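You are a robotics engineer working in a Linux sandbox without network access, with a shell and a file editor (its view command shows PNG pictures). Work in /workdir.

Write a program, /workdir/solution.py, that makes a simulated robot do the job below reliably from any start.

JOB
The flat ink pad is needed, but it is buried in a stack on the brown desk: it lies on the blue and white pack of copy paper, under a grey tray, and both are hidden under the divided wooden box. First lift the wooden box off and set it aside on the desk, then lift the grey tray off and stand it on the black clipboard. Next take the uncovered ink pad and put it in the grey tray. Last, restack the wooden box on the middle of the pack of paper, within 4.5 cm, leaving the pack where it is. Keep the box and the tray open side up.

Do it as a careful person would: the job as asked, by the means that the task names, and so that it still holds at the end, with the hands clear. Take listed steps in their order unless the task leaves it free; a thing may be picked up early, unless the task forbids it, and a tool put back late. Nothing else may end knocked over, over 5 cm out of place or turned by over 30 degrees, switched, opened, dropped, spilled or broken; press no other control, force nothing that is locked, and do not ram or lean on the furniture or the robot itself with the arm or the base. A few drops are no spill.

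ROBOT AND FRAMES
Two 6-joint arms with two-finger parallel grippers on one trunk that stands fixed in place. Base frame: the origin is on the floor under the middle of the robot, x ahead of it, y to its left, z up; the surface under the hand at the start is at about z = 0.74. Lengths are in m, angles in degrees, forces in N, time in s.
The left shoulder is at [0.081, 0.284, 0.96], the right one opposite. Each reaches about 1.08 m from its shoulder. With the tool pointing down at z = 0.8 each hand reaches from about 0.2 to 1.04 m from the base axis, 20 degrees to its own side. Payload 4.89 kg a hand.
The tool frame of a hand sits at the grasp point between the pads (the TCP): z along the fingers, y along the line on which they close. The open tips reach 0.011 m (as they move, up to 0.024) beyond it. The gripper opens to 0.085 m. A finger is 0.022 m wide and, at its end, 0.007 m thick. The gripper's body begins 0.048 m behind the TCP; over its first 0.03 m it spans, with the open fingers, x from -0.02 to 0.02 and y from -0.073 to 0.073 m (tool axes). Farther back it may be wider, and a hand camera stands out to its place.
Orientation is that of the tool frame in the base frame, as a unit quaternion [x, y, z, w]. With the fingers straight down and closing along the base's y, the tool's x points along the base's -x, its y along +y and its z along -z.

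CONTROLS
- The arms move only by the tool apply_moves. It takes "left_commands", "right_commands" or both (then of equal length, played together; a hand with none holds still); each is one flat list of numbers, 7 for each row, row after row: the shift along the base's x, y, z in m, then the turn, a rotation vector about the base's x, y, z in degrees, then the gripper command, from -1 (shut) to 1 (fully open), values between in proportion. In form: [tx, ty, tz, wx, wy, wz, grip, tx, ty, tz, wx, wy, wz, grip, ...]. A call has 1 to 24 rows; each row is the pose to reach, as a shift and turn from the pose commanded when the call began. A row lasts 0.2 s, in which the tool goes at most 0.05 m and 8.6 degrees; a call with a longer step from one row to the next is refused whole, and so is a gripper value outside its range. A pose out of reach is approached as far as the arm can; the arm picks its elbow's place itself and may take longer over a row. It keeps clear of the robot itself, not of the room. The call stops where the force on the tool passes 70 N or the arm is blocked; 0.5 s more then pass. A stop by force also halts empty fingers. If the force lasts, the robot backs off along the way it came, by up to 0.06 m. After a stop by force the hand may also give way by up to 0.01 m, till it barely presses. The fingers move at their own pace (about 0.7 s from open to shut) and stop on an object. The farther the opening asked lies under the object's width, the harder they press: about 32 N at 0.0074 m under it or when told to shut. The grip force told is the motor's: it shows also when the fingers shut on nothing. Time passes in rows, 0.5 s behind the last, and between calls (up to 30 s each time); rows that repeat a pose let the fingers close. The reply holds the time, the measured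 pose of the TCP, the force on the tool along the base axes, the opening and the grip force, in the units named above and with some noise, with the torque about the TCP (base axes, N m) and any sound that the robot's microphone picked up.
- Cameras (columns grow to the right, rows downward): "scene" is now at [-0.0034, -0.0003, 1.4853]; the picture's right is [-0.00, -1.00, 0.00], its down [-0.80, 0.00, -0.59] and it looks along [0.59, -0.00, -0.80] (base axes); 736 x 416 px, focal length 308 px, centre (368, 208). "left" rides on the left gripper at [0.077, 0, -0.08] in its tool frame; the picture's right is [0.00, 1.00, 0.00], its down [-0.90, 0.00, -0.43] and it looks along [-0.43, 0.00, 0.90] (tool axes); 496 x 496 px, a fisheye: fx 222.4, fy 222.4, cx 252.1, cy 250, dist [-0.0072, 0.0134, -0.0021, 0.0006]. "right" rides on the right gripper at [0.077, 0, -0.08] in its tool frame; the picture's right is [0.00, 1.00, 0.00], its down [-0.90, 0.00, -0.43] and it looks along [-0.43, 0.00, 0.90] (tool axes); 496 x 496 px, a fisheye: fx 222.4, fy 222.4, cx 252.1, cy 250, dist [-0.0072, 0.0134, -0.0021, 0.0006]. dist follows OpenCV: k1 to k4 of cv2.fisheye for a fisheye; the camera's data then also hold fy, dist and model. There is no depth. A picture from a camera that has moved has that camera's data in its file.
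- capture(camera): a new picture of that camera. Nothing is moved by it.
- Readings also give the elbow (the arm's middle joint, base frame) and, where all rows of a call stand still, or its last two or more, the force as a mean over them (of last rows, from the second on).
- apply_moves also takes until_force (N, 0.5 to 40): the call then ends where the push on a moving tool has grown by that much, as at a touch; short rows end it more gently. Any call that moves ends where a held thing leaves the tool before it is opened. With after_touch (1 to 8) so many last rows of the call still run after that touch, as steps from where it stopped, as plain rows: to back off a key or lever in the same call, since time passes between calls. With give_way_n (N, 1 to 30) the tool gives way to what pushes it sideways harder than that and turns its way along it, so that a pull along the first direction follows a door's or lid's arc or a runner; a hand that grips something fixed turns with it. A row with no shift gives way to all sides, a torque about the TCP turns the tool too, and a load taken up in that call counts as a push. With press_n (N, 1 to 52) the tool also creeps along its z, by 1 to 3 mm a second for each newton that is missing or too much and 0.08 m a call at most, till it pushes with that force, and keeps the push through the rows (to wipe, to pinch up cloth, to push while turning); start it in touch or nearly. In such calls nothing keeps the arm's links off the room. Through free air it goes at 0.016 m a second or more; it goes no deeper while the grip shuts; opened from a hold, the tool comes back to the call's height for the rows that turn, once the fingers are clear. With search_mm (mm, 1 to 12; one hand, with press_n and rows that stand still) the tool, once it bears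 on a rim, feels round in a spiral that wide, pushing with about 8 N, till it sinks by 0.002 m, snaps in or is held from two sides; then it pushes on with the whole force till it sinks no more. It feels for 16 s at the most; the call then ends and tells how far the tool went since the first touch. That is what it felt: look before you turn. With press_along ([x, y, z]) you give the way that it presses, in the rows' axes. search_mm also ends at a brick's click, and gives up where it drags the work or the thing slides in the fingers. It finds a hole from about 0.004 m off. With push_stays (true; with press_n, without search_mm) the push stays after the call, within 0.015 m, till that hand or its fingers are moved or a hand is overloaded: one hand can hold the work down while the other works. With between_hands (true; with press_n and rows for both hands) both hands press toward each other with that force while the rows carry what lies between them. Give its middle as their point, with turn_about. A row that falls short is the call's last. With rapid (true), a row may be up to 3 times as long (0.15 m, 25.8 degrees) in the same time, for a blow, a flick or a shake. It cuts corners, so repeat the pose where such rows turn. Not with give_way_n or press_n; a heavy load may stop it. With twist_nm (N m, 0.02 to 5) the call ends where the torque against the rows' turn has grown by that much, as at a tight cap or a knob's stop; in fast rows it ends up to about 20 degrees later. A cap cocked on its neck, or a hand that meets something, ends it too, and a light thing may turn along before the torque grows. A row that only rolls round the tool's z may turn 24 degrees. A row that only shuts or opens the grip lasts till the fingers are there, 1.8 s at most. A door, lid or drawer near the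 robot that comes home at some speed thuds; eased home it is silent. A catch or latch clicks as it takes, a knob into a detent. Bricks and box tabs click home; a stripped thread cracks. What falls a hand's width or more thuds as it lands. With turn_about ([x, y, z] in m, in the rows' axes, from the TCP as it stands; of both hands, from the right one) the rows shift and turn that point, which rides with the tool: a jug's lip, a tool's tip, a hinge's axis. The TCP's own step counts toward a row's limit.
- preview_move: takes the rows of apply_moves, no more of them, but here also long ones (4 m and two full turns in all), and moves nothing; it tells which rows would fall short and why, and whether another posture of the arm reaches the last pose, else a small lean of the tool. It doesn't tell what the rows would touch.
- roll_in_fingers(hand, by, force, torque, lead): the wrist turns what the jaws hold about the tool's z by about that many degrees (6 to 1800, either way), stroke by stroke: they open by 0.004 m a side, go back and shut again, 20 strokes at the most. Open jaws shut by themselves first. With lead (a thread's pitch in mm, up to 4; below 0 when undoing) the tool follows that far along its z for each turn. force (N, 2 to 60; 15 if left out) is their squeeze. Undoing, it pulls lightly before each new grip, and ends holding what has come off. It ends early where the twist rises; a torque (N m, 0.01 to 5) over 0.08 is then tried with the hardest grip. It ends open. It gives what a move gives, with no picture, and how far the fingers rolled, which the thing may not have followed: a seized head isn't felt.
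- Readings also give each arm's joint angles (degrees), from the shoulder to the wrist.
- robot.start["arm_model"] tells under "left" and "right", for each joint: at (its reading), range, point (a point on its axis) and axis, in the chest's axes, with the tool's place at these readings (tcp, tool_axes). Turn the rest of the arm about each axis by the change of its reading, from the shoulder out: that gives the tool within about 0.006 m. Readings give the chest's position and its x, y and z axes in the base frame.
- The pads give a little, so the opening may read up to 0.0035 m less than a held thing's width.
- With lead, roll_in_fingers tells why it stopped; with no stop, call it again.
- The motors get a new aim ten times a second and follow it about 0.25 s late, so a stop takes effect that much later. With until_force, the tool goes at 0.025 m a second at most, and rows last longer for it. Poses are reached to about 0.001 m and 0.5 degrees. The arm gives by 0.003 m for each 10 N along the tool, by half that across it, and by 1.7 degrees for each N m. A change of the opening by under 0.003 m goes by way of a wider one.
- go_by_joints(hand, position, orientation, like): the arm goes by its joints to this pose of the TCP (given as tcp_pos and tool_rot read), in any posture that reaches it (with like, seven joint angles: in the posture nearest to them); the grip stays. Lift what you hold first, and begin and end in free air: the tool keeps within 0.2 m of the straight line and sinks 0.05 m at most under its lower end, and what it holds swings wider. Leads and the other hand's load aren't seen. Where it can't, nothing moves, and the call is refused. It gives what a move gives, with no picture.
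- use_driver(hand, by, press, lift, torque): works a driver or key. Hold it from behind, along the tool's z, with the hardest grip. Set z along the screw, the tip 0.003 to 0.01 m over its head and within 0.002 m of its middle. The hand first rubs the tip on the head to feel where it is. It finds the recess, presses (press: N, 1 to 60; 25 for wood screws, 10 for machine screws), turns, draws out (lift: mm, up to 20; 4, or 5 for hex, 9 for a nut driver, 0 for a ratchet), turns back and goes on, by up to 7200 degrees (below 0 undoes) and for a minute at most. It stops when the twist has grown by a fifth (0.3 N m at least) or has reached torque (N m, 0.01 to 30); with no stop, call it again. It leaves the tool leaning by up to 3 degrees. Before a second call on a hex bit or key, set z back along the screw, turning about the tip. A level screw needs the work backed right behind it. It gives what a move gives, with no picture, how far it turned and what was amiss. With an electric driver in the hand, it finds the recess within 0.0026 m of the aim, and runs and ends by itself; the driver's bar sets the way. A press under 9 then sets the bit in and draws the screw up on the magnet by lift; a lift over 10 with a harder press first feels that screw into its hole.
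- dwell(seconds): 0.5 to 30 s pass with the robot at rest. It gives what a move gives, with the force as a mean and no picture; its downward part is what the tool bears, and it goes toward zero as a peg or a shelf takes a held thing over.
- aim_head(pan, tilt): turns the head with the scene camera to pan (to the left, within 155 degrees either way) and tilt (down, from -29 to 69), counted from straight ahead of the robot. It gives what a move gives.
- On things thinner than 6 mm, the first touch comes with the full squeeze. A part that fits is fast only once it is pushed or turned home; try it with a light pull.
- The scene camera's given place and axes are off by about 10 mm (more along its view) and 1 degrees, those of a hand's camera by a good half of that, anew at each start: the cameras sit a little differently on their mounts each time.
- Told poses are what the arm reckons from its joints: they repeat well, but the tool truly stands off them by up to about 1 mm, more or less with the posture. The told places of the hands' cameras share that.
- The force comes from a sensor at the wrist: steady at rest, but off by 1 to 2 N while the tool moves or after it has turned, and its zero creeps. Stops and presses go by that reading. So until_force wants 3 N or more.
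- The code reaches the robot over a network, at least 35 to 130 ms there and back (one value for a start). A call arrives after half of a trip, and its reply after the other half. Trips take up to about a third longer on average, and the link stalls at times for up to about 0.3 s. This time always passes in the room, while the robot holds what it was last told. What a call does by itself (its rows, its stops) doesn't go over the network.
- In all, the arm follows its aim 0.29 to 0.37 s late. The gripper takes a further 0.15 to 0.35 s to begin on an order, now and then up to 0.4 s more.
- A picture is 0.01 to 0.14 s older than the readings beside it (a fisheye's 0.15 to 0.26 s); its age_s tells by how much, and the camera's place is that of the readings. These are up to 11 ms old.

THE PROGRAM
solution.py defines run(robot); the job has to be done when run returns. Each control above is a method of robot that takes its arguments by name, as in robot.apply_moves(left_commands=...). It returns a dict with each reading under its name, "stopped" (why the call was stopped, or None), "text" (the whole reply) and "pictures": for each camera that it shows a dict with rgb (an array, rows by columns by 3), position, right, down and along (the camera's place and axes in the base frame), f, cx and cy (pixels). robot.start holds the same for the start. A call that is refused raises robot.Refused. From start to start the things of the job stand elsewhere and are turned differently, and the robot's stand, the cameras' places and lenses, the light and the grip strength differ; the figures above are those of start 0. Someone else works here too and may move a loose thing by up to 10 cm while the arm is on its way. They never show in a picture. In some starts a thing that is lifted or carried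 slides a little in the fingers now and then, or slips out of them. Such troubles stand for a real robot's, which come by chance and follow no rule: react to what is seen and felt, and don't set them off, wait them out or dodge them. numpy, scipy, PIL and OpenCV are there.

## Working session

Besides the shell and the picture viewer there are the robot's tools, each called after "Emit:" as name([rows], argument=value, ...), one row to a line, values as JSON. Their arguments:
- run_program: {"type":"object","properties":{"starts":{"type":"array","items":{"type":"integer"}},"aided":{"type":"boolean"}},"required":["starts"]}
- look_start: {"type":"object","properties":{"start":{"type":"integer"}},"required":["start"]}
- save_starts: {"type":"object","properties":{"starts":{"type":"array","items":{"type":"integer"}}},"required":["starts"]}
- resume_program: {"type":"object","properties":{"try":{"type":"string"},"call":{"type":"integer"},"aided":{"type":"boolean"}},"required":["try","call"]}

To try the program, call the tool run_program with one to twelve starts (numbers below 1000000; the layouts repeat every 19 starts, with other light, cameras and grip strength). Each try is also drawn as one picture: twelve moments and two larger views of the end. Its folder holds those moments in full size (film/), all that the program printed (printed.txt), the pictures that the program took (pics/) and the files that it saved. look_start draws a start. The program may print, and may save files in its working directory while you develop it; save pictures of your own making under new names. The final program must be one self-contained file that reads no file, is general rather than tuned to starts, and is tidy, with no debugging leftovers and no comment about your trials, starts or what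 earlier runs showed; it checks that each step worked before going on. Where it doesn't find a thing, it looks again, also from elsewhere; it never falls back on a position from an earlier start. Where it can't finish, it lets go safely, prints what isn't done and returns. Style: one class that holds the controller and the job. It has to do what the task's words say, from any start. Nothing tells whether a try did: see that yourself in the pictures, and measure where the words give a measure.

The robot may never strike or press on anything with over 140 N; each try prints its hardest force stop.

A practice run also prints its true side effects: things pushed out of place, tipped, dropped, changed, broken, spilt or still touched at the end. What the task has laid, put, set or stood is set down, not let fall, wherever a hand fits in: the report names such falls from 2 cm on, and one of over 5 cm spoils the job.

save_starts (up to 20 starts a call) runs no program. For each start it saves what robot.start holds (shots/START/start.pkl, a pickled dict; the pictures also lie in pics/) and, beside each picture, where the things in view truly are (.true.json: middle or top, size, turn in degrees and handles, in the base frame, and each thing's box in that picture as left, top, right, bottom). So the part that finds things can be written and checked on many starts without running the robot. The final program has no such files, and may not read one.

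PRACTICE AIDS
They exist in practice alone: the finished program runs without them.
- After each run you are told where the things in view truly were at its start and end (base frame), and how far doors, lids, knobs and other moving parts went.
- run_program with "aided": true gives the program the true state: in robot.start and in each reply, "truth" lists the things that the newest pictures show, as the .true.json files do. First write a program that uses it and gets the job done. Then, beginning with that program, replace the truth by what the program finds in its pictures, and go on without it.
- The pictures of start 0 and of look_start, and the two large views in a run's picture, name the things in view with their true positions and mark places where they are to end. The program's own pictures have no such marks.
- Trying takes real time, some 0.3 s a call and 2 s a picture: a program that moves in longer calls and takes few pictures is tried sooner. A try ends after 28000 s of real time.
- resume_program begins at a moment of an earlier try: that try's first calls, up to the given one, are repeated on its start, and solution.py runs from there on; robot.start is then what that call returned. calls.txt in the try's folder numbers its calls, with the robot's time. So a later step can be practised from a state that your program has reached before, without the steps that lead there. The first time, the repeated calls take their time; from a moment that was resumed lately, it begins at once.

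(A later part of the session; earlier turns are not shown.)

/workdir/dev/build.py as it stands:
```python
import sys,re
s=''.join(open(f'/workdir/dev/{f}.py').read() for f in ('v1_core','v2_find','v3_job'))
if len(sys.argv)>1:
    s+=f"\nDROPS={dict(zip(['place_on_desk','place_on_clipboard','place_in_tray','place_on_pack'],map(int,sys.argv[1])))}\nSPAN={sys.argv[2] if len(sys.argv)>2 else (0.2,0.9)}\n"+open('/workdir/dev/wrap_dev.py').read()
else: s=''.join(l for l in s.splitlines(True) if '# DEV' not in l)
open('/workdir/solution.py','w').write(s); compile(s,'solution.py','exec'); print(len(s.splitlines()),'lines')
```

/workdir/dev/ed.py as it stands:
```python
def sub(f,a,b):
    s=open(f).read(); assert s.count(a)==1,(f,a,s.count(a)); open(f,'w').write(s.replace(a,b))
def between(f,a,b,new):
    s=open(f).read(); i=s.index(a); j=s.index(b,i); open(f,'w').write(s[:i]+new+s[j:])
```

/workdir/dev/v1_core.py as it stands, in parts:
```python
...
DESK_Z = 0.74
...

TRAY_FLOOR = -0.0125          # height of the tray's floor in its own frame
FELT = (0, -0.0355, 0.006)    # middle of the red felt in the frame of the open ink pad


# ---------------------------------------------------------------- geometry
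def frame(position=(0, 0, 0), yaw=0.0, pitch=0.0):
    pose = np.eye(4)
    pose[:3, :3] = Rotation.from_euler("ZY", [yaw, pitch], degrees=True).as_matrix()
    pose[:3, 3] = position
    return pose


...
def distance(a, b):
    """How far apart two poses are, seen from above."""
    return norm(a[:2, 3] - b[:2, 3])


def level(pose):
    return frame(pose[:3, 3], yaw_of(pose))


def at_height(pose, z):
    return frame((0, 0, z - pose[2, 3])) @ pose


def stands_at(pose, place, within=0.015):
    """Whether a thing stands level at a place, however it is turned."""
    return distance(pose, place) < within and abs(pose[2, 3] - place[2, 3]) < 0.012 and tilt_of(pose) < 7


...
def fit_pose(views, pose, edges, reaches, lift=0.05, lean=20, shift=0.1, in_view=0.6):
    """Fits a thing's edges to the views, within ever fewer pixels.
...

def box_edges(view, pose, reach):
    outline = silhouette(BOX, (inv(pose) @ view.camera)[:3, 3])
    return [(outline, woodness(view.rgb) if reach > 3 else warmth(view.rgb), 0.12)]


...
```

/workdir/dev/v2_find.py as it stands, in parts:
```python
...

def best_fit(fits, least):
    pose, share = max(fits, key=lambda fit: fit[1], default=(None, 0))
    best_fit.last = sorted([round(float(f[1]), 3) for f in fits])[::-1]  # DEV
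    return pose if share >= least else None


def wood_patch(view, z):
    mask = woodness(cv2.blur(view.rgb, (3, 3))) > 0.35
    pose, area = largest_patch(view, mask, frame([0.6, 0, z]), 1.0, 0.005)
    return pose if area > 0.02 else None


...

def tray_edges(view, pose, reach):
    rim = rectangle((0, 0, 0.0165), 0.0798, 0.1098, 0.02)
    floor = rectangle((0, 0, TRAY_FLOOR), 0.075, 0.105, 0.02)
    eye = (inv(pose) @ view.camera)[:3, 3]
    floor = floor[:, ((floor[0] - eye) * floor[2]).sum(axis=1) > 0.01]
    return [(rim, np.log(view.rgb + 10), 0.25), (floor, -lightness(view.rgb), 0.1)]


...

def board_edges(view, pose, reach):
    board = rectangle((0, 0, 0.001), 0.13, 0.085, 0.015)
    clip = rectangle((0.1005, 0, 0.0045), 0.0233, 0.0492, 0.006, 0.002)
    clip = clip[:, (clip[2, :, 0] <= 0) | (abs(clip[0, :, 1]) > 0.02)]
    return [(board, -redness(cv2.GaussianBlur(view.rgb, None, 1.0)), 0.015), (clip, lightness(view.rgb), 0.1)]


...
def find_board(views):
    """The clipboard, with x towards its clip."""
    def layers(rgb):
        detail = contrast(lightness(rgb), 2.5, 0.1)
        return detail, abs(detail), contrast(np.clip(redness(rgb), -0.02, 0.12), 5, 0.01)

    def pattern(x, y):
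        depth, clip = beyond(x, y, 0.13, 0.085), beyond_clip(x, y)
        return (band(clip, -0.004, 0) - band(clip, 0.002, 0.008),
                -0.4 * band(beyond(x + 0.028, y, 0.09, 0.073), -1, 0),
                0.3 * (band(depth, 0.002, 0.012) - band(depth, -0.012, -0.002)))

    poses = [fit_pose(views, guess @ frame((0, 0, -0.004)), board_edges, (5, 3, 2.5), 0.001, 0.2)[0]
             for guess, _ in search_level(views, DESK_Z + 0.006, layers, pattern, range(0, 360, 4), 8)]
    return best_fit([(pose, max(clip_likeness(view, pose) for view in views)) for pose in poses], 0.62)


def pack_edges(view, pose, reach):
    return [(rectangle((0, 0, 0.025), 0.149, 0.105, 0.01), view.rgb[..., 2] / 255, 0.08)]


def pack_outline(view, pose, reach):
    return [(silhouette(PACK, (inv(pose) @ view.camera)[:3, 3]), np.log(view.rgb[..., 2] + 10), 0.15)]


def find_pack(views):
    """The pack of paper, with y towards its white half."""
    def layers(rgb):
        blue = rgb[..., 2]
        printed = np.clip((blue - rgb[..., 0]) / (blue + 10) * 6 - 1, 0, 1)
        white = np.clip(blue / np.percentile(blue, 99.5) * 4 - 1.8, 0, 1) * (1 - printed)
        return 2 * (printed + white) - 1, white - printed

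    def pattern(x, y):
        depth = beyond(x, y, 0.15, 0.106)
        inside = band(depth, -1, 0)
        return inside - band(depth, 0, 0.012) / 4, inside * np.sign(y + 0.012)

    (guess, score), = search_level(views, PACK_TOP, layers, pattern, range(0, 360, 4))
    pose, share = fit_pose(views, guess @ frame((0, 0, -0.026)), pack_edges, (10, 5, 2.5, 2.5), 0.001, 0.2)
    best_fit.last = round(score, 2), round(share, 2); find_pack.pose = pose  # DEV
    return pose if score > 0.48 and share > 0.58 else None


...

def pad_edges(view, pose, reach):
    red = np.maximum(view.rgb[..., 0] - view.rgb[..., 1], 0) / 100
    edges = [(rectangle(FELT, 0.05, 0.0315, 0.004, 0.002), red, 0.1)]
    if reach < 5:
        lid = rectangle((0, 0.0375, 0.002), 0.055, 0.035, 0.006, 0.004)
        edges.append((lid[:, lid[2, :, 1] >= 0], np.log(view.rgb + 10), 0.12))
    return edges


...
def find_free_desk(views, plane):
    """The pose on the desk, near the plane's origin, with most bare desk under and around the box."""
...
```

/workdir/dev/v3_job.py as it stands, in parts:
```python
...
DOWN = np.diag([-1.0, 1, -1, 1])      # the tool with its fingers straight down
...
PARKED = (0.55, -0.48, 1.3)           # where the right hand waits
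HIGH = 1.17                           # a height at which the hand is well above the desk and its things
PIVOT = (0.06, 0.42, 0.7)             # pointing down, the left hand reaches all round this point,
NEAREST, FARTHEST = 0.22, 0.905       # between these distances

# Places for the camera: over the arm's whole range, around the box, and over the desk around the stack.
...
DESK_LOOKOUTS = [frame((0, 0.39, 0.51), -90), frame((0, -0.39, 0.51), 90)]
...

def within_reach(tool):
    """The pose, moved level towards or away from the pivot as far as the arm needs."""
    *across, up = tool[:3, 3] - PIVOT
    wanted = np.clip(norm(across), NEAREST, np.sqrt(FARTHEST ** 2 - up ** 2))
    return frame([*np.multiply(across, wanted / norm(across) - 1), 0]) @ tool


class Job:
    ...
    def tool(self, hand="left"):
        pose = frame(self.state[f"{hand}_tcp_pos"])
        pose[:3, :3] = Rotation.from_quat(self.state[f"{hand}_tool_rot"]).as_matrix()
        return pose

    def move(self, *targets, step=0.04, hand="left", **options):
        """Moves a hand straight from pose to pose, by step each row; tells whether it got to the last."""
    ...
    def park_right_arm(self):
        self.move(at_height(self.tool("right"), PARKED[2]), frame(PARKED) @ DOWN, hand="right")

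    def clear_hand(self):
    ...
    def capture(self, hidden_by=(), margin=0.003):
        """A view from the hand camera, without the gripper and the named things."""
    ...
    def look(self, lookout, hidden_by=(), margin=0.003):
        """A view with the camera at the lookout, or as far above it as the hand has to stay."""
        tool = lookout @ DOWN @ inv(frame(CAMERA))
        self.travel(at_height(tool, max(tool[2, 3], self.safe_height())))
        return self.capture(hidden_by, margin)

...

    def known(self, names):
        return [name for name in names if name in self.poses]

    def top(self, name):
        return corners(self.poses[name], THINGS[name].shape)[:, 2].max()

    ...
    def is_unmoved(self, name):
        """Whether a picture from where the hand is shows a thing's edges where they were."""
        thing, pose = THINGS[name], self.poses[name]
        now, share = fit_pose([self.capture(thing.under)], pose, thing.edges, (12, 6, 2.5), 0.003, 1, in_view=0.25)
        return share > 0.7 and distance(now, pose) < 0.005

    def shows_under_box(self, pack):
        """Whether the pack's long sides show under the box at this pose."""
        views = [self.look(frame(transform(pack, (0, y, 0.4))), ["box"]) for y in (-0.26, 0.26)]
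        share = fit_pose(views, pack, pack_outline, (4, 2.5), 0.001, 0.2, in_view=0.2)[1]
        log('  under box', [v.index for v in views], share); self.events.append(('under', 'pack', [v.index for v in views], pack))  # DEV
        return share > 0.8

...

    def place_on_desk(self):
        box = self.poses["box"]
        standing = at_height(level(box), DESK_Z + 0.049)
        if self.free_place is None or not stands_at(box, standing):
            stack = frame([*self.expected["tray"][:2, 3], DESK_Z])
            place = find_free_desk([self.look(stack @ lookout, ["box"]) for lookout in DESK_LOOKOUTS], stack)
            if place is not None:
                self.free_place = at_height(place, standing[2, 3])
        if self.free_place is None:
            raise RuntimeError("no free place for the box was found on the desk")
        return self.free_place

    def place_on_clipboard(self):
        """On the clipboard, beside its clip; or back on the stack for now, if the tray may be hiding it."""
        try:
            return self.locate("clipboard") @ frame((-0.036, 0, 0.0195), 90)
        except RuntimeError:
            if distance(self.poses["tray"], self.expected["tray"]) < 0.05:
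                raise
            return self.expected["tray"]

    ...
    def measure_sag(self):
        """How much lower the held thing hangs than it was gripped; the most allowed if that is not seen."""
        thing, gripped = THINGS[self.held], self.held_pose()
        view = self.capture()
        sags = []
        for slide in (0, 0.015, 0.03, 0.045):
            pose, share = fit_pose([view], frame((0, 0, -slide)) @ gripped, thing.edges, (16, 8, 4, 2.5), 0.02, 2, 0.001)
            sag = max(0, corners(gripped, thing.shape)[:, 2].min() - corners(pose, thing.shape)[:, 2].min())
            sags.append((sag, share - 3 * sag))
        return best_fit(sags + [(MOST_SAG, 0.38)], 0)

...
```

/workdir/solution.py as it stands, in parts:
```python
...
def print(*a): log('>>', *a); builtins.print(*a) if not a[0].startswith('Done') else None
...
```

```bash
cd /workdir/dev; python3 - <<'E'
from ed import *
between('v3_job.py','''    def place_on_desk(self):''','''    def place_on_clipboard''','''    def place_on_desk(self):
        """On bare desk beside the stack; a place that is chosen stays so while the box is on the desk."""
        box = self.poses["box"]
        standing = at_height(level(box), DESK_Z + 0.049)
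        if self.free_place is None or not stands_at(box, standing):
            self.look_for_free_place()
        return at_height(self.free_place, standing[2, 3])

''')
sub('v3_job.py','''    def known(self, names):''','''    def look_for_free_place(self):
        """Finds room for the box near the stack, with more views of the desk for as long as there is none."""
        stack, views = frame([*self.expected["tray"][:2, 3], DESK_Z]), []
        for shift in (0, 0.1, -0.1):
            views += [self.look(stack @ frame((shift, 0, 0)) @ lookout, ["box"]) for lookout in DESK_LOOKOUTS]
            place = find_free_desk(views, stack)
            if place is not None:
                self.free_place = place
            if self.free_place is not None:
                return
        raise RuntimeError("no free place for the box was found on the desk")

    def known(self, names):''')
sub('v3_job.py','''            pose, share = fit_pose([view], frame((0, 0, -slide)) @ gripped, thing.edges, (16, 8, 4, 2.5), 0.02, 2, 0.001)
''','''            pose, share = fit_pose([view], frame((0, 0, -slide)) @ gripped, thing.edges, (16, 8, 4, 2.5),
                                   lift=0.02, lean=2, shift=0.001)
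''')
sub('v3_job.py','''        now, share = fit_pose([self.capture(thing.under)], pose, thing.edges, (12, 6, 2.5), 0.003, 1, in_view=0.25)
''','''        view = self.capture(thing.under)
        now, share = fit_pose([view], pose, thing.edges, (12, 6, 2.5), lift=0.003, lean=1, in_view=0.25)
''')
sub('v3_job.py','''        share = fit_pose(views, pack, pack_outline, (4, 2.5), 0.001, 0.2, in_view=0.2)[1]
''','''        _, share = fit_pose(views, pack, pack_outline, (4, 2.5), in_view=0.2, **FLAT)
''')
sub('v2_find.py','''(5, 3, 2.5), 0.001, 0.2)[0]''','''(5, 3, 2.5), **FLAT)[0]''')
sub('v2_find.py','''(10, 5, 2.5, 2.5), 0.001, 0.2)''','''(10, 5, 2.5, 2.5), **FLAT)''')
sub('v1_core.py','''TRAY_FLOOR = -0.0125          # height of the tray's floor in its own frame
FELT = (0, -0.0355, 0.006)    # middle of the red felt in the frame of the open ink pad
''','''TRAY_FLOOR = -0.0125                  # height of the tray's floor in its own frame
FELT = (0, -0.0355, 0.006)            # middle of the red felt in the frame of the open ink pad
FLAT = {"lift": 0.001, "lean": 0.2}   # how little a thing that lies on the desk may rise or tilt in a fit
''')
sub('v2_find.py','''def best_fit(fits, least):
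    pose, share = max(fits, key=lambda fit: fit[1], default=(None, 0))
''','''def best_fit(fits, least):
    """The best of some (result, score) pairs, or None if its score is under least."""
    result, score = max(fits, key=lambda fit: fit[1], default=(None, 0))
''')
sub('v2_find.py','''    return pose if share >= least else None''','''    return result if score >= least else None''')
sub('v2_find.py','''def wood_patch(view, z):
''','''def wood_patch(view, z):
    """A first guess at the box: the largest patch of wood, taken to lie at the height z."""
''')
sub('v2_find.py','''def tray_edges(view, pose, reach):
''','''def tray_edges(view, pose, reach):
    """The tray's rim and those sides of its dark floor that face the camera."""
''')
sub('v2_find.py','''def board_edges(view, pose, reach):
''','''def board_edges(view, pose, reach):
    """The clipboard's sides against the reddish desk, and its bright clip."""
''')
sub('v2_find.py','''def pack_edges(view, pose, reach):
''','''def pack_edges(view, pose, reach):
    """The edges of the pack's top."""
''')
sub('v2_find.py','''def pack_outline(view, pose, reach):
''','''def pack_outline(view, pose, reach):
    """The whole pack's outline against the desk."""
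''')
sub('v2_find.py','''def pad_edges(view, pose, reach):
''','''def pad_edges(view, pose, reach):
    """The edges of the red felt and, once the fit is close, of the open lid."""
''')
sub('v1_core.py','''def box_edges(view, pose, reach):
''','''def box_edges(view, pose, reach):
    """A thing's edges are a list of: an outline, the image that shows it, and the least step there."""
''')
E
python3 build.py; cd ..; python3 -m pyflakes solution.py 2>&1 | head; awk 'length>120' solution.py; grep -nE 'DEV|log\(.[ a-z]*.,|truth|pickle|open\(' solution.py; python3 - <<'E'
import ast,re
s=open('/workdir/solution.py').read(); t=ast.parse(s)
names=[n.name for n in ast.walk(t) if isinstance(n,ast.FunctionDef)]+[x.id for n in t.body if isinstance(n,ast.Assign) for x in ast.walk(n.targets[0]) if isinstance(x,ast.Name)]+['itertools','ndimage','least_squares','Rotation','SimpleNamespace']
print('unused:',[n for n in set(names) if len(re.findall(r'\b'+n+r'\b',s))<2])
E
```

```text
1008 lines
python3.13: No module named pyflakes
unused: ['__init__']
```

Emit:
run_program(starts=[100])

```text
start 100: the program ran to its end; ended at 362 s after 244 calls; force stops 0; side effects: none; picture: runs/031_start100/film.png
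truly, at the start (base frame, m): divided box middle [0.595, 0.313, 0.892], turned -180.0 degrees; brown desk middle [0.63, 0.865, 0.37], turned 90.0 degrees; clipboard middle [0.58, 0.042, 0.746], turned -20.0 degrees; ream of paper middle [0.65, 0.32, 0.766], turned -180.0 degrees; clipboard clip middle [0.675, 0.007, 0.751], turned to -0.0 degrees (shut 0.0, open 30.0); computer mouse middle [0.67, 0.728, 0.758], turned 102.0 degrees; computer power button middle [0.722, 0.836, 0.817], slid to -0.0 (shut 0.0, open 0.003)
truly, at the end (base frame, m): divided box middle [0.612, 0.576, 0.789], turned -96.0 degrees; brown desk middle [0.63, 0.865, 0.37], turned 90.0 degrees; ball tray middle [0.547, 0.056, 0.761], turned -110.0 degrees; clipboard middle [0.58, 0.042, 0.746], turned -20.0 degrees; ink pad middle [0.549, 0.054, 0.757], turned -110.0 degrees; ream of paper middle [0.65, 0.32, 0.766], turned -180.0 degrees; clipboard clip middle [0.675, 0.007, 0.751], turned to -0.0 degrees (shut 0.0, open 30.0)
truly, parts that move: clipboard clip turns from 0 (shut) to 30 (open) degrees: -0 at the start, -0 to -0 on the way, -0 at the end; computer power button slides from 0 (shut) to 3 (open) mm: -0 at the start, -0 to -0 on the way, -0 at the end; computer screen turns from 0 (shut) to 12 (open) degrees: -0.2 at the start, -0.2 to -0.2 on the way, -0.2 at the end
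Done: set the wooden box aside on the desk
Done: stand the grey tray on the clipboard
Done: put the ink pad in the tray
Stopped: the box was not found. Not done: restack the box on the pack of paper.
```

```bash
cd /workdir/dev; export OMP_NUM_THREADS=1; ls ../runs/031_start100/pics | grep png | tr '\n' ' '; cat ../runs/031_start100/pics/005_left.json; cat > p1.py <<'E'
from d2 import *
import json
from PIL import Image
def load(run):
    P=[]
    for f in sorted(glob.glob(f'/workdir/runs/{run}/pics/*_left.png')):
        p=json.load(open(f[:-3]+'json')); p['rgb']=np.array(Image.open(f).convert('RGB')); p['id']=f[-12:-9]; P.append(p)
    return P
E
```

```text
000_left.png 000_right.png 000_scene.png 005_left.png 008_left.png 012_left.png 015_left.png 019_left.png 023_left.png 026_left.png 030_left.png 034_left.png 037_left.png 041_left.png 044_left.png 048_left.png 052_left.png 056_left.png 060_left.png 065_left.png 069_left.png 073_left.png 077_left.png 088_left.png 092_left.png 096_left.png 099_left.png 103_left.png 106_left.png 110_left.png 113_left.png 117_left.png 120_left.png 124_left.png 127_left.png 132_left.png 135_left.png 140_left.png 143_left.png 147_left.png 157_left.png 161_left.png 164_left.png 167_left.png 171_left.png 174_left.png 177_left.png 180_left.png 184_left.png 188_left.png 192_left.png 196_left.png 199_left.png 204_left.png 213_left.png 216_left.png 219_left.png 222_left.png 225_left.png 229_left.png 232_left.png 235_left.png 238_left.png 241_left.png 244_left.png 247_left.png 250_left.png 254_left.png 257_left.png 260_left.png 263_left.png 266_left.png 269_left.png 272_left.png 275_left.png 279_left.png {"position": [0.4255, 0.6101, 1.2512], "right": [-0.0002, 1.0, -0.0001], "down": [0.903, 0.0002, 0.4296], "along": [0.4296, -0.0001, -0.903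], "f": 222.4, "cx": 252.1, "cy": 250.0, "fy": 222.4, "dist": [-0.0072, 0.0134, -0.0021, 0.0006], "model": "fisheye", "age_s": 0.196}
```

View /workdir/runs/031_start100/film.png

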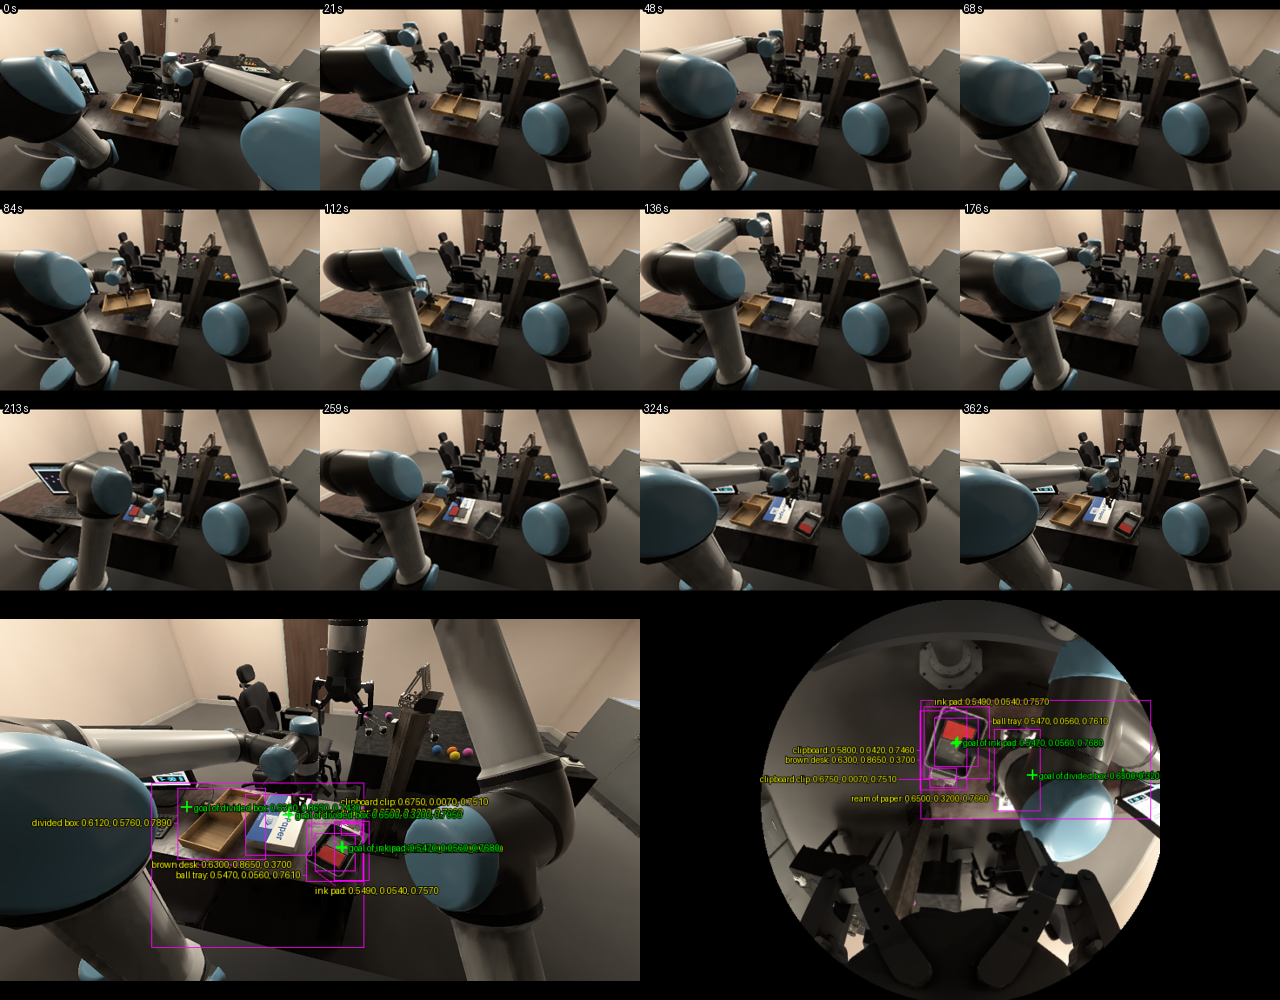

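```bash
cd /workdir/dev; export OMP_NUM_THREADS=1; python3 - <<'E'
from p1 import *
for p in load('031_start100')[-26:]: print(p['id'],p['position'],p['right'])
E
sed -n 166,190p ../runs/031_start100/calls.txt | tr '\n' ';'; ls ../runs/031_start100
```

```text
192 [0.5238, 0.3566, 0.9075] [0.0071, 1.0, 0.0027]
196 [0.505, 0.2569, 0.9079] [-0.3051, 0.9523, -0.0042]
199 [0.4942, 0.1581, 0.9084] [-0.5926, 0.8055, 0.0019]
204 [0.4906, 0.0647, 0.8979] [-0.8224, 0.5689, 0.001]
213 [0.5594, 0.025, 0.967] [-0.9403, 0.3404, -0.0015]
216 [0.5014, 0.0988, 0.9664] [-0.937, 0.3494, 0.0005]
219 [0.5774, 0.0181, 0.9836] [-0.94, 0.3413, -0.0011]
222 [0.5189, 0.0929, 0.9839] [-0.9371, 0.349, -0.0003]
225 [0.5188, 0.0929, 1.0714] [-0.937, 0.3492, -0.0002]
229 [0.5188, 0.093, 1.0714] [-0.937, 0.3492, -0.0003]
232 [0.5188, 0.093, 1.0714] [-0.937, 0.3492, -0.0003]
235 [0.5188, 0.0929, 1.0714] [-0.937, 0.3492, -0.0003]
238 [0.5188, 0.0929, 1.0714] [-0.937, 0.3492, -0.0003]
241 [0.5188, 0.0929, 1.0715] [-0.937, 0.3492, -0.0003]
244 [0.5188, 0.0929, 1.0714] [-0.937, 0.3492, -0.0003]
247 [0.5188, 0.093, 1.0714] [-0.937, 0.3492, -0.0003]
250 [0.5188, 0.093, 1.0714] [-0.937, 0.3492, -0.0003]
254 [0.5188, 0.093, 1.0714] [-0.937, 0.3492, -0.0003]
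257 [0.5188, 0.093, 1.0714] [-0.937, 0.3492, -0.0003]
260 [0.5188, 0.0929, 1.0714] [-0.937, 0.3492, -0.0003]
263 [0.5188, 0.0929, 1.0714] [-0.937, 0.3492, -0.0002]
266 [0.5188, 0.093, 1.0714] [-0.937, 0.3492, -0.0003]
269 [0.5188, 0.0929, 1.0715] [-0.937, 0.3492, -0.0003]
272 [0.5188, 0.093, 1.0714] [-0.937, 0.3492, -0.0003]
275 [0.5188, 0.093, 1.0714] [-0.937, 0.3492, -0.0003]
279 [0.5188, 0.0929, 1.0714] [-0.937, 0.3493, -0.0003]
166 282.4 s apply_moves;167 283.5 s dwell;168 283.6 s capture;169 289.1 s apply_moves;170 290.1 s apply_moves;171 291.1 s dwell;172 291.2 s capture;173 296.5 s apply_moves;174 300.1 s apply_moves;175 301.5 s apply_moves;176 303.1 s apply_moves;177 304.2 s apply_moves;178 305.8 s apply_moves;179 306.9 s dwell;180 307.0 s capture;181 308.8 s apply_moves;182 309.9 s dwell;183 310.0 s capture;184 312.3 s apply_moves;185 313.4 s dwell;186 313.5 s capture;187 315.3 s apply_moves;188 316.4 s dwell;189 316.5 s capture;190 320.8 s apply_moves;calls.txt
film
film.png
pics
printed.txt
solution.py
```

```bash
cd /workdir; sed -n 190,198p runs/031_start100/calls.txt | tr '\n' ';'; cat > solution.py <<'E'
import numpy as np
def run(robot):
    print([l for l in robot.start['text'].splitlines() if not l.startswith(('right','chest'))], robot.start['stopped'])
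    print(robot.preview_move(left_commands=[0,0,0.01,0,0,0,1])['text'][:500])
    print(robot.preview_move(left_commands=[0,0.04,0,0,0,0,1])['text'][:500])
E
```

```text
190 320.8 s apply_moves;191 321.9 s dwell;192 321.9 s capture;193 323.0 s apply_moves;194 324.1 s dwell;195 324.2 s capture;196 325.4 s apply_moves;197 326.5 s dwell;198 326.6 s capture;
```

Emit:
resume_program(try="031_start100", call=190)

```text
start 100: the program ran to its end; ended at 321 s after 2 calls; force stops 0; side effects: none; picture: runs/032_start100/film.png
truly, at the start (base frame, m): divided box middle [0.595, 0.313, 0.892], turned -180.0 degrees; brown desk middle [0.63, 0.865, 0.37], turned 90.0 degrees; clipboard middle [0.58, 0.042, 0.746], turned -20.0 degrees; ream of paper middle [0.65, 0.32, 0.766], turned -180.0 degrees; clipboard clip middle [0.675, 0.007, 0.751], turned to -0.0 degrees (shut 0.0, open 30.0); computer mouse middle [0.67, 0.728, 0.758], turned 102.0 degrees; computer power button middle [0.722, 0.836, 0.817], slid to -0.0 (shut 0.0, open 0.003)
truly, at the end (base frame, m): divided box middle [0.612, 0.576, 0.789], turned -96.0 degrees; brown desk middle [0.63, 0.865, 0.37], turned 90.0 degrees; ball tray middle [0.547, 0.056, 0.761], turned -110.0 degrees; clipboard middle [0.58, 0.042, 0.746], turned -20.0 degrees; ink pad middle [0.549, 0.054, 0.757], turned -110.0 degrees; ream of paper middle [0.65, 0.32, 0.766], turned -180.0 degrees; clipboard clip middle [0.675, 0.007, 0.751], turned to -0.0 degrees (shut 0.0, open 30.0)
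truly, parts that move: clipboard clip turns from 0 (shut) to 30 (open) degrees: -0 at the start, -0 to -0 on the way, -0 at the end; computer power button slides from 0 (shut) to 3 (open) mm: -0 at the start, -0 to -0 on the way, -0 at the end; computer screen turns from 0 (shut) to 12 (open) degrees: -0.2 at the start, -0.2 to -0.2 on the way, -0.2 at the end
['t: 320.8', 'left_tcp_pos: [0.5452, 0.1642, 0.9905]', 'left_tool_rot: [-0.571, 0.821, -0.001, 0.0]', 'left_wrist_force: [0.1, -0.8, -1.2]', 'left_moment: [0.13, 0.03, 0.01]', 'left_grip_width: 0.0851', 'left_grasp_force: 0.1', 'left_joint angles: [13.6, 9.2, 0.0, 102.8, 112.1, 89.9, 83.2]', 'left_elbow: [0.1249, 0.3969, 1.3799]', 'left hand out of reach, approached as far as the arm can: row 3 (row 3: the arm would meet the other arm; short by 0.011 m and 0.0 degrees)', "left joints allow a turn about the tool's z of: [250.0, -90.0]", 'head pan, tilt: [13.1, 41.9]'] None
left hand would fall short: row 1 (row 1: the arm would meet the other arm; short by 0.01 m and 0.0 degrees; no clear posture reaches the last pose from here; it does with the tool turned by [-5.0, -14.0, 0.0] degrees about the base axes)
every row is in reach
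```

```bash
cd /workdir; python3 - <<'E'
import pickle,glob,numpy as np
from scipy.spatial.transform import Rotation as R
rows=[]
for f in glob.glob('shots/*/start.pkl'):
    s=pickle.load(open(f,'rb')); n=int(f.split('/')[1]); rows.append((n%19,n,np.round(s['left_tcp_pos'],2).tolist(),np.round(s['right_tcp_pos'],2).tolist(),np.round(s['left_tool_rot'],1).tolist(),np.round(s['right_tool_rot'],1).tolist()))
for r in sorted(rows): print(*r[:4], '' if abs(r[4][1])==1 and abs(r[5][1])==1 else r[4:])
E
cat > solution.py <<'E'
def run(robot):
    print([l for l in robot.start['text'].splitlines() if 'tcp' in l or 'reach' in l], robot.start['stopped'])
E
```

```text
0 0 [0.58, 0.36, 1.11] [0.55, -0.09, 1.06] 
0 19 [0.63, 0.31, 1.04] [0.55, -0.12, 1.06] 
1 1 [0.59, 0.42, 1.09] [0.55, -0.08, 1.01] 
1 20 [0.51, 0.31, 1.06] [0.55, -0.1, 1.1] 
2 2 [0.6, 0.42, 1.01] [0.55, -0.11, 1.01] 
3 3 [0.62, 0.28, 1.02] [0.52, -0.2, 1.1] 
3 22 [0.51, 0.22, 1.08] [0.51, -0.23, 1.08] 
4 4 [0.6, 0.41, 1.01] [0.53, -0.17, 1.07] 
4 23 [0.6, 0.31, 1.05] [0.61, -0.18, 1.02] 
5 5 [0.49, 0.64, 1.04] [0.47, 0.07, 1.05] 
5 24 [0.4, 0.54, 1.0] [0.56, 0.04, 1.06] 
5 43 [0.39, 0.53, 1.04] [0.56, 0.05, 1.02] 
5 62 [0.42, 0.56, 1.0] [0.56, 0.01, 1.02] 
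6 6 [0.5, 0.6, 1.0] [0.56, 0.01, 1.01] 
6 25 [0.39, 0.46, 1.08] [0.56, 0.04, 1.04] 
6 44 [0.42, 0.64, 1.07] [0.56, 0.07, 1.04] 
6 63 [0.43, 0.55, 1.08] [0.47, 0.09, 1.03] 
7 7 [0.44, 0.48, 1.06] [0.56, 0.05, 1.04] 
7 26 [0.35, 0.48, 1.07] [0.47, 0.08, 1.0] 
7 45 [0.39, 0.59, 1.09] [0.56, 0.01, 1.08] 
7 64 [0.4, 0.61, 1.02] [0.55, 0.08, 1.0] 
8 8 [0.69, 0.33, 1.01] [0.53, -0.17, 1.09] 
8 27 [0.53, 0.32, 1.01] [0.57, -0.17, 1.1] 
9 9 [0.69, 0.34, 1.03] [0.55, -0.1, 1.04] 
9 28 [0.67, 0.35, 1.09] [0.58, -0.12, 1.04] 
10 10 [0.59, 0.35, 1.1] [0.68, -0.3, 1.06] 
10 29 [0.7, 0.32, 1.05] [0.6, -0.2, 1.05] 
11 11 [0.5, 0.33, 1.08] [0.63, -0.2, 1.01] 
12 12 [0.49, 0.35, 1.04] [0.62, -0.17, 1.04] 
13 13 [0.51, 0.24, 1.05] [0.52, -0.21, 1.03] 
13 32 [0.5, 0.26, 1.1] [0.66, -0.3, 1.09] 
14 14 [0.55, 0.37, 1.02] [0.66, -0.21, 1.06] 
14 33 [0.64, 0.32, 1.05] [0.54, -0.13, 1.08] 
15 15 [0.53, 0.38, 1.03] [0.53, -0.19, 1.07] 
15 34 [0.55, 0.34, 1.09] [0.59, -0.1, 1.08] 
16 16 [0.66, 0.39, 1.03] [0.55, -0.13, 1.09] 
17 17 [0.67, 0.31, 1.07] [0.54, -0.14, 1.02] 
18 18 [0.62, 0.31, 1.02] [0.57, -0.19, 1.03] 
18 37 [0.6, 0.37, 1.01] [0.6, -0.17, 1.09] 
```

Emit:
resume_program(try="031_start100", call=1)

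```text
start 100: the program ran to its end; ended at 3 s after 0 calls; force stops 0; side effects: none; picture: runs/033_start100/film.png
truly, at the start (base frame, m): divided box middle [0.595, 0.313, 0.892], turned -180.0 degrees; brown desk middle [0.63, 0.865, 0.37], turned 90.0 degrees; clipboard middle [0.58, 0.042, 0.746], turned -20.0 degrees; ream of paper middle [0.65, 0.32, 0.766], turned -180.0 degrees; clipboard clip middle [0.675, 0.007, 0.751], turned to -0.0 degrees (shut 0.0, open 30.0); computer mouse middle [0.67, 0.728, 0.758], turned 102.0 degrees; computer power button middle [0.722, 0.836, 0.817], slid to -0.0 (shut 0.0, open 0.003)
truly, at the end (base frame, m): divided box middle [0.595, 0.313, 0.892], turned -180.0 degrees; brown desk middle [0.63, 0.865, 0.37], turned 90.0 degrees; clipboard middle [0.58, 0.042, 0.746], turned -20.0 degrees; ream of paper middle [0.65, 0.32, 0.766], turned -180.0 degrees; computer mouse middle [0.67, 0.728, 0.758], turned 102.0 degrees
truly, parts that move: clipboard clip turns from 0 (shut) to 30 (open) degrees: -0 at the start, -0 to -0 on the way, -0 at the end; computer power button slides from 0 (shut) to 3 (open) mm: -0 at the start, -0 to -0 on the way, -0 at the end
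['left_tcp_pos: [0.445, 0.6249, 1.0399]', 'right_tcp_pos: [0.5547, 0.0736, 1.2894]', 'right hand out of reach, approached as far as the arm can: row 7 (row 7: joint 3 at its end (1 is at the shoulder); short by 0.011 m and 0.0 degrees)'] None
```

```bash
cd /workdir/dev; python3 - <<'E'
from ed import *
sub('v3_job.py','''PIVOT = (0.06, 0.42, 0.7)             # pointing down, the left hand reaches all round this point,
NEAREST, FARTHEST = 0.22, 0.905       # between these distances
''','''
# Pointing down, each hand reaches all round its pivot, between these two distances.
PIVOTS = {"left": (0.06, 0.42, 0.7), "right": (0.06, -0.42, 0.7)}
NEAREST, FARTHEST = 0.22, 0.9
''')
sub('v3_job.py','''def within_reach(tool):''','''def within_reach(tool, hand="left"):''')
sub('v3_job.py','''tool[:3, 3] - PIVOT
''','''tool[:3, 3] - PIVOTS[hand]
''')
sub('v3_job.py','''        self.move(at_height(self.tool("right"), PARKED[2]), frame(PARKED) @ DOWN, hand="right")
''','''        self.move(within_reach(at_height(self.tool("right"), PARKED[2]), "right"), hand="right")
        self.move(frame(PARKED) @ DOWN, hand="right")
        if distance(self.tool("right"), frame(PARKED)) > 0.15:
            raise RuntimeError("the right arm could not be taken out of the way")
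''')
E
python3 build.py 0000
```

```text
1088 lines
```

Emit:
run_program(starts=[100], aided=true)

```text
start 100: the program ran to its end; ended at 453 s after 268 calls; force stops 0; side effects: none; picture: runs/034_start100/film.png
truly, at the start (base frame, m): divided box middle [0.595, 0.313, 0.892], turned -180.0 degrees; brown desk middle [0.63, 0.865, 0.37], turned 90.0 degrees; clipboard middle [0.58, 0.042, 0.746], turned -20.0 degrees; ream of paper middle [0.65, 0.32, 0.766], turned -180.0 degrees; clipboard clip middle [0.675, 0.007, 0.751], turned to -0.0 degrees (shut 0.0, open 30.0); computer mouse middle [0.67, 0.728, 0.758], turned 102.0 degrees; computer power button middle [0.722, 0.836, 0.817], slid to -0.0 (shut 0.0, open 0.003)
truly, at the end (base frame, m): divided box middle [0.651, 0.32, 0.841], turned -90.0 degrees; brown desk middle [0.63, 0.865, 0.37], turned 90.0 degrees; ball tray middle [0.547, 0.056, 0.761], turned -110.0 degrees; clipboard middle [0.58, 0.042, 0.746], turned -20.0 degrees; ink pad middle [0.548, 0.055, 0.757], turned -110.0 degrees; ream of paper middle [0.65, 0.32, 0.766], turned -180.0 degrees
truly, parts that move: clipboard clip turns from 0 (shut) to 30 (open) degrees: -0 at the start, -0 to -0 on the way, -0 at the end; computer power button slides from 0 (shut) to 3 (open) mm: -0 at the start, -0 to -0 on the way, -0 at the end; computer screen turns from 0 (shut) to 12 (open) degrees: -0.2 at the start, -0.2 to -0.2 on the way, -0.2 at the end
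The job is done.
```

```bash
cd /workdir/dev; grep -c SHORT ../runs/034_start100/log.txt; head -2 ../runs/034_start100/log.txt; python3 build.py
```

```text
0
    r t2.3 n7 [0.5351, 0.0534, 1.3004] F[-0.4, -0.3, -0.4] w0.0851 0.1 
    r t5.9 n14 [0.5496, -0.4796, 1.2998] F[-0.2, 0.3, -0.1] w0.0851 0.0 
1013 lines
```

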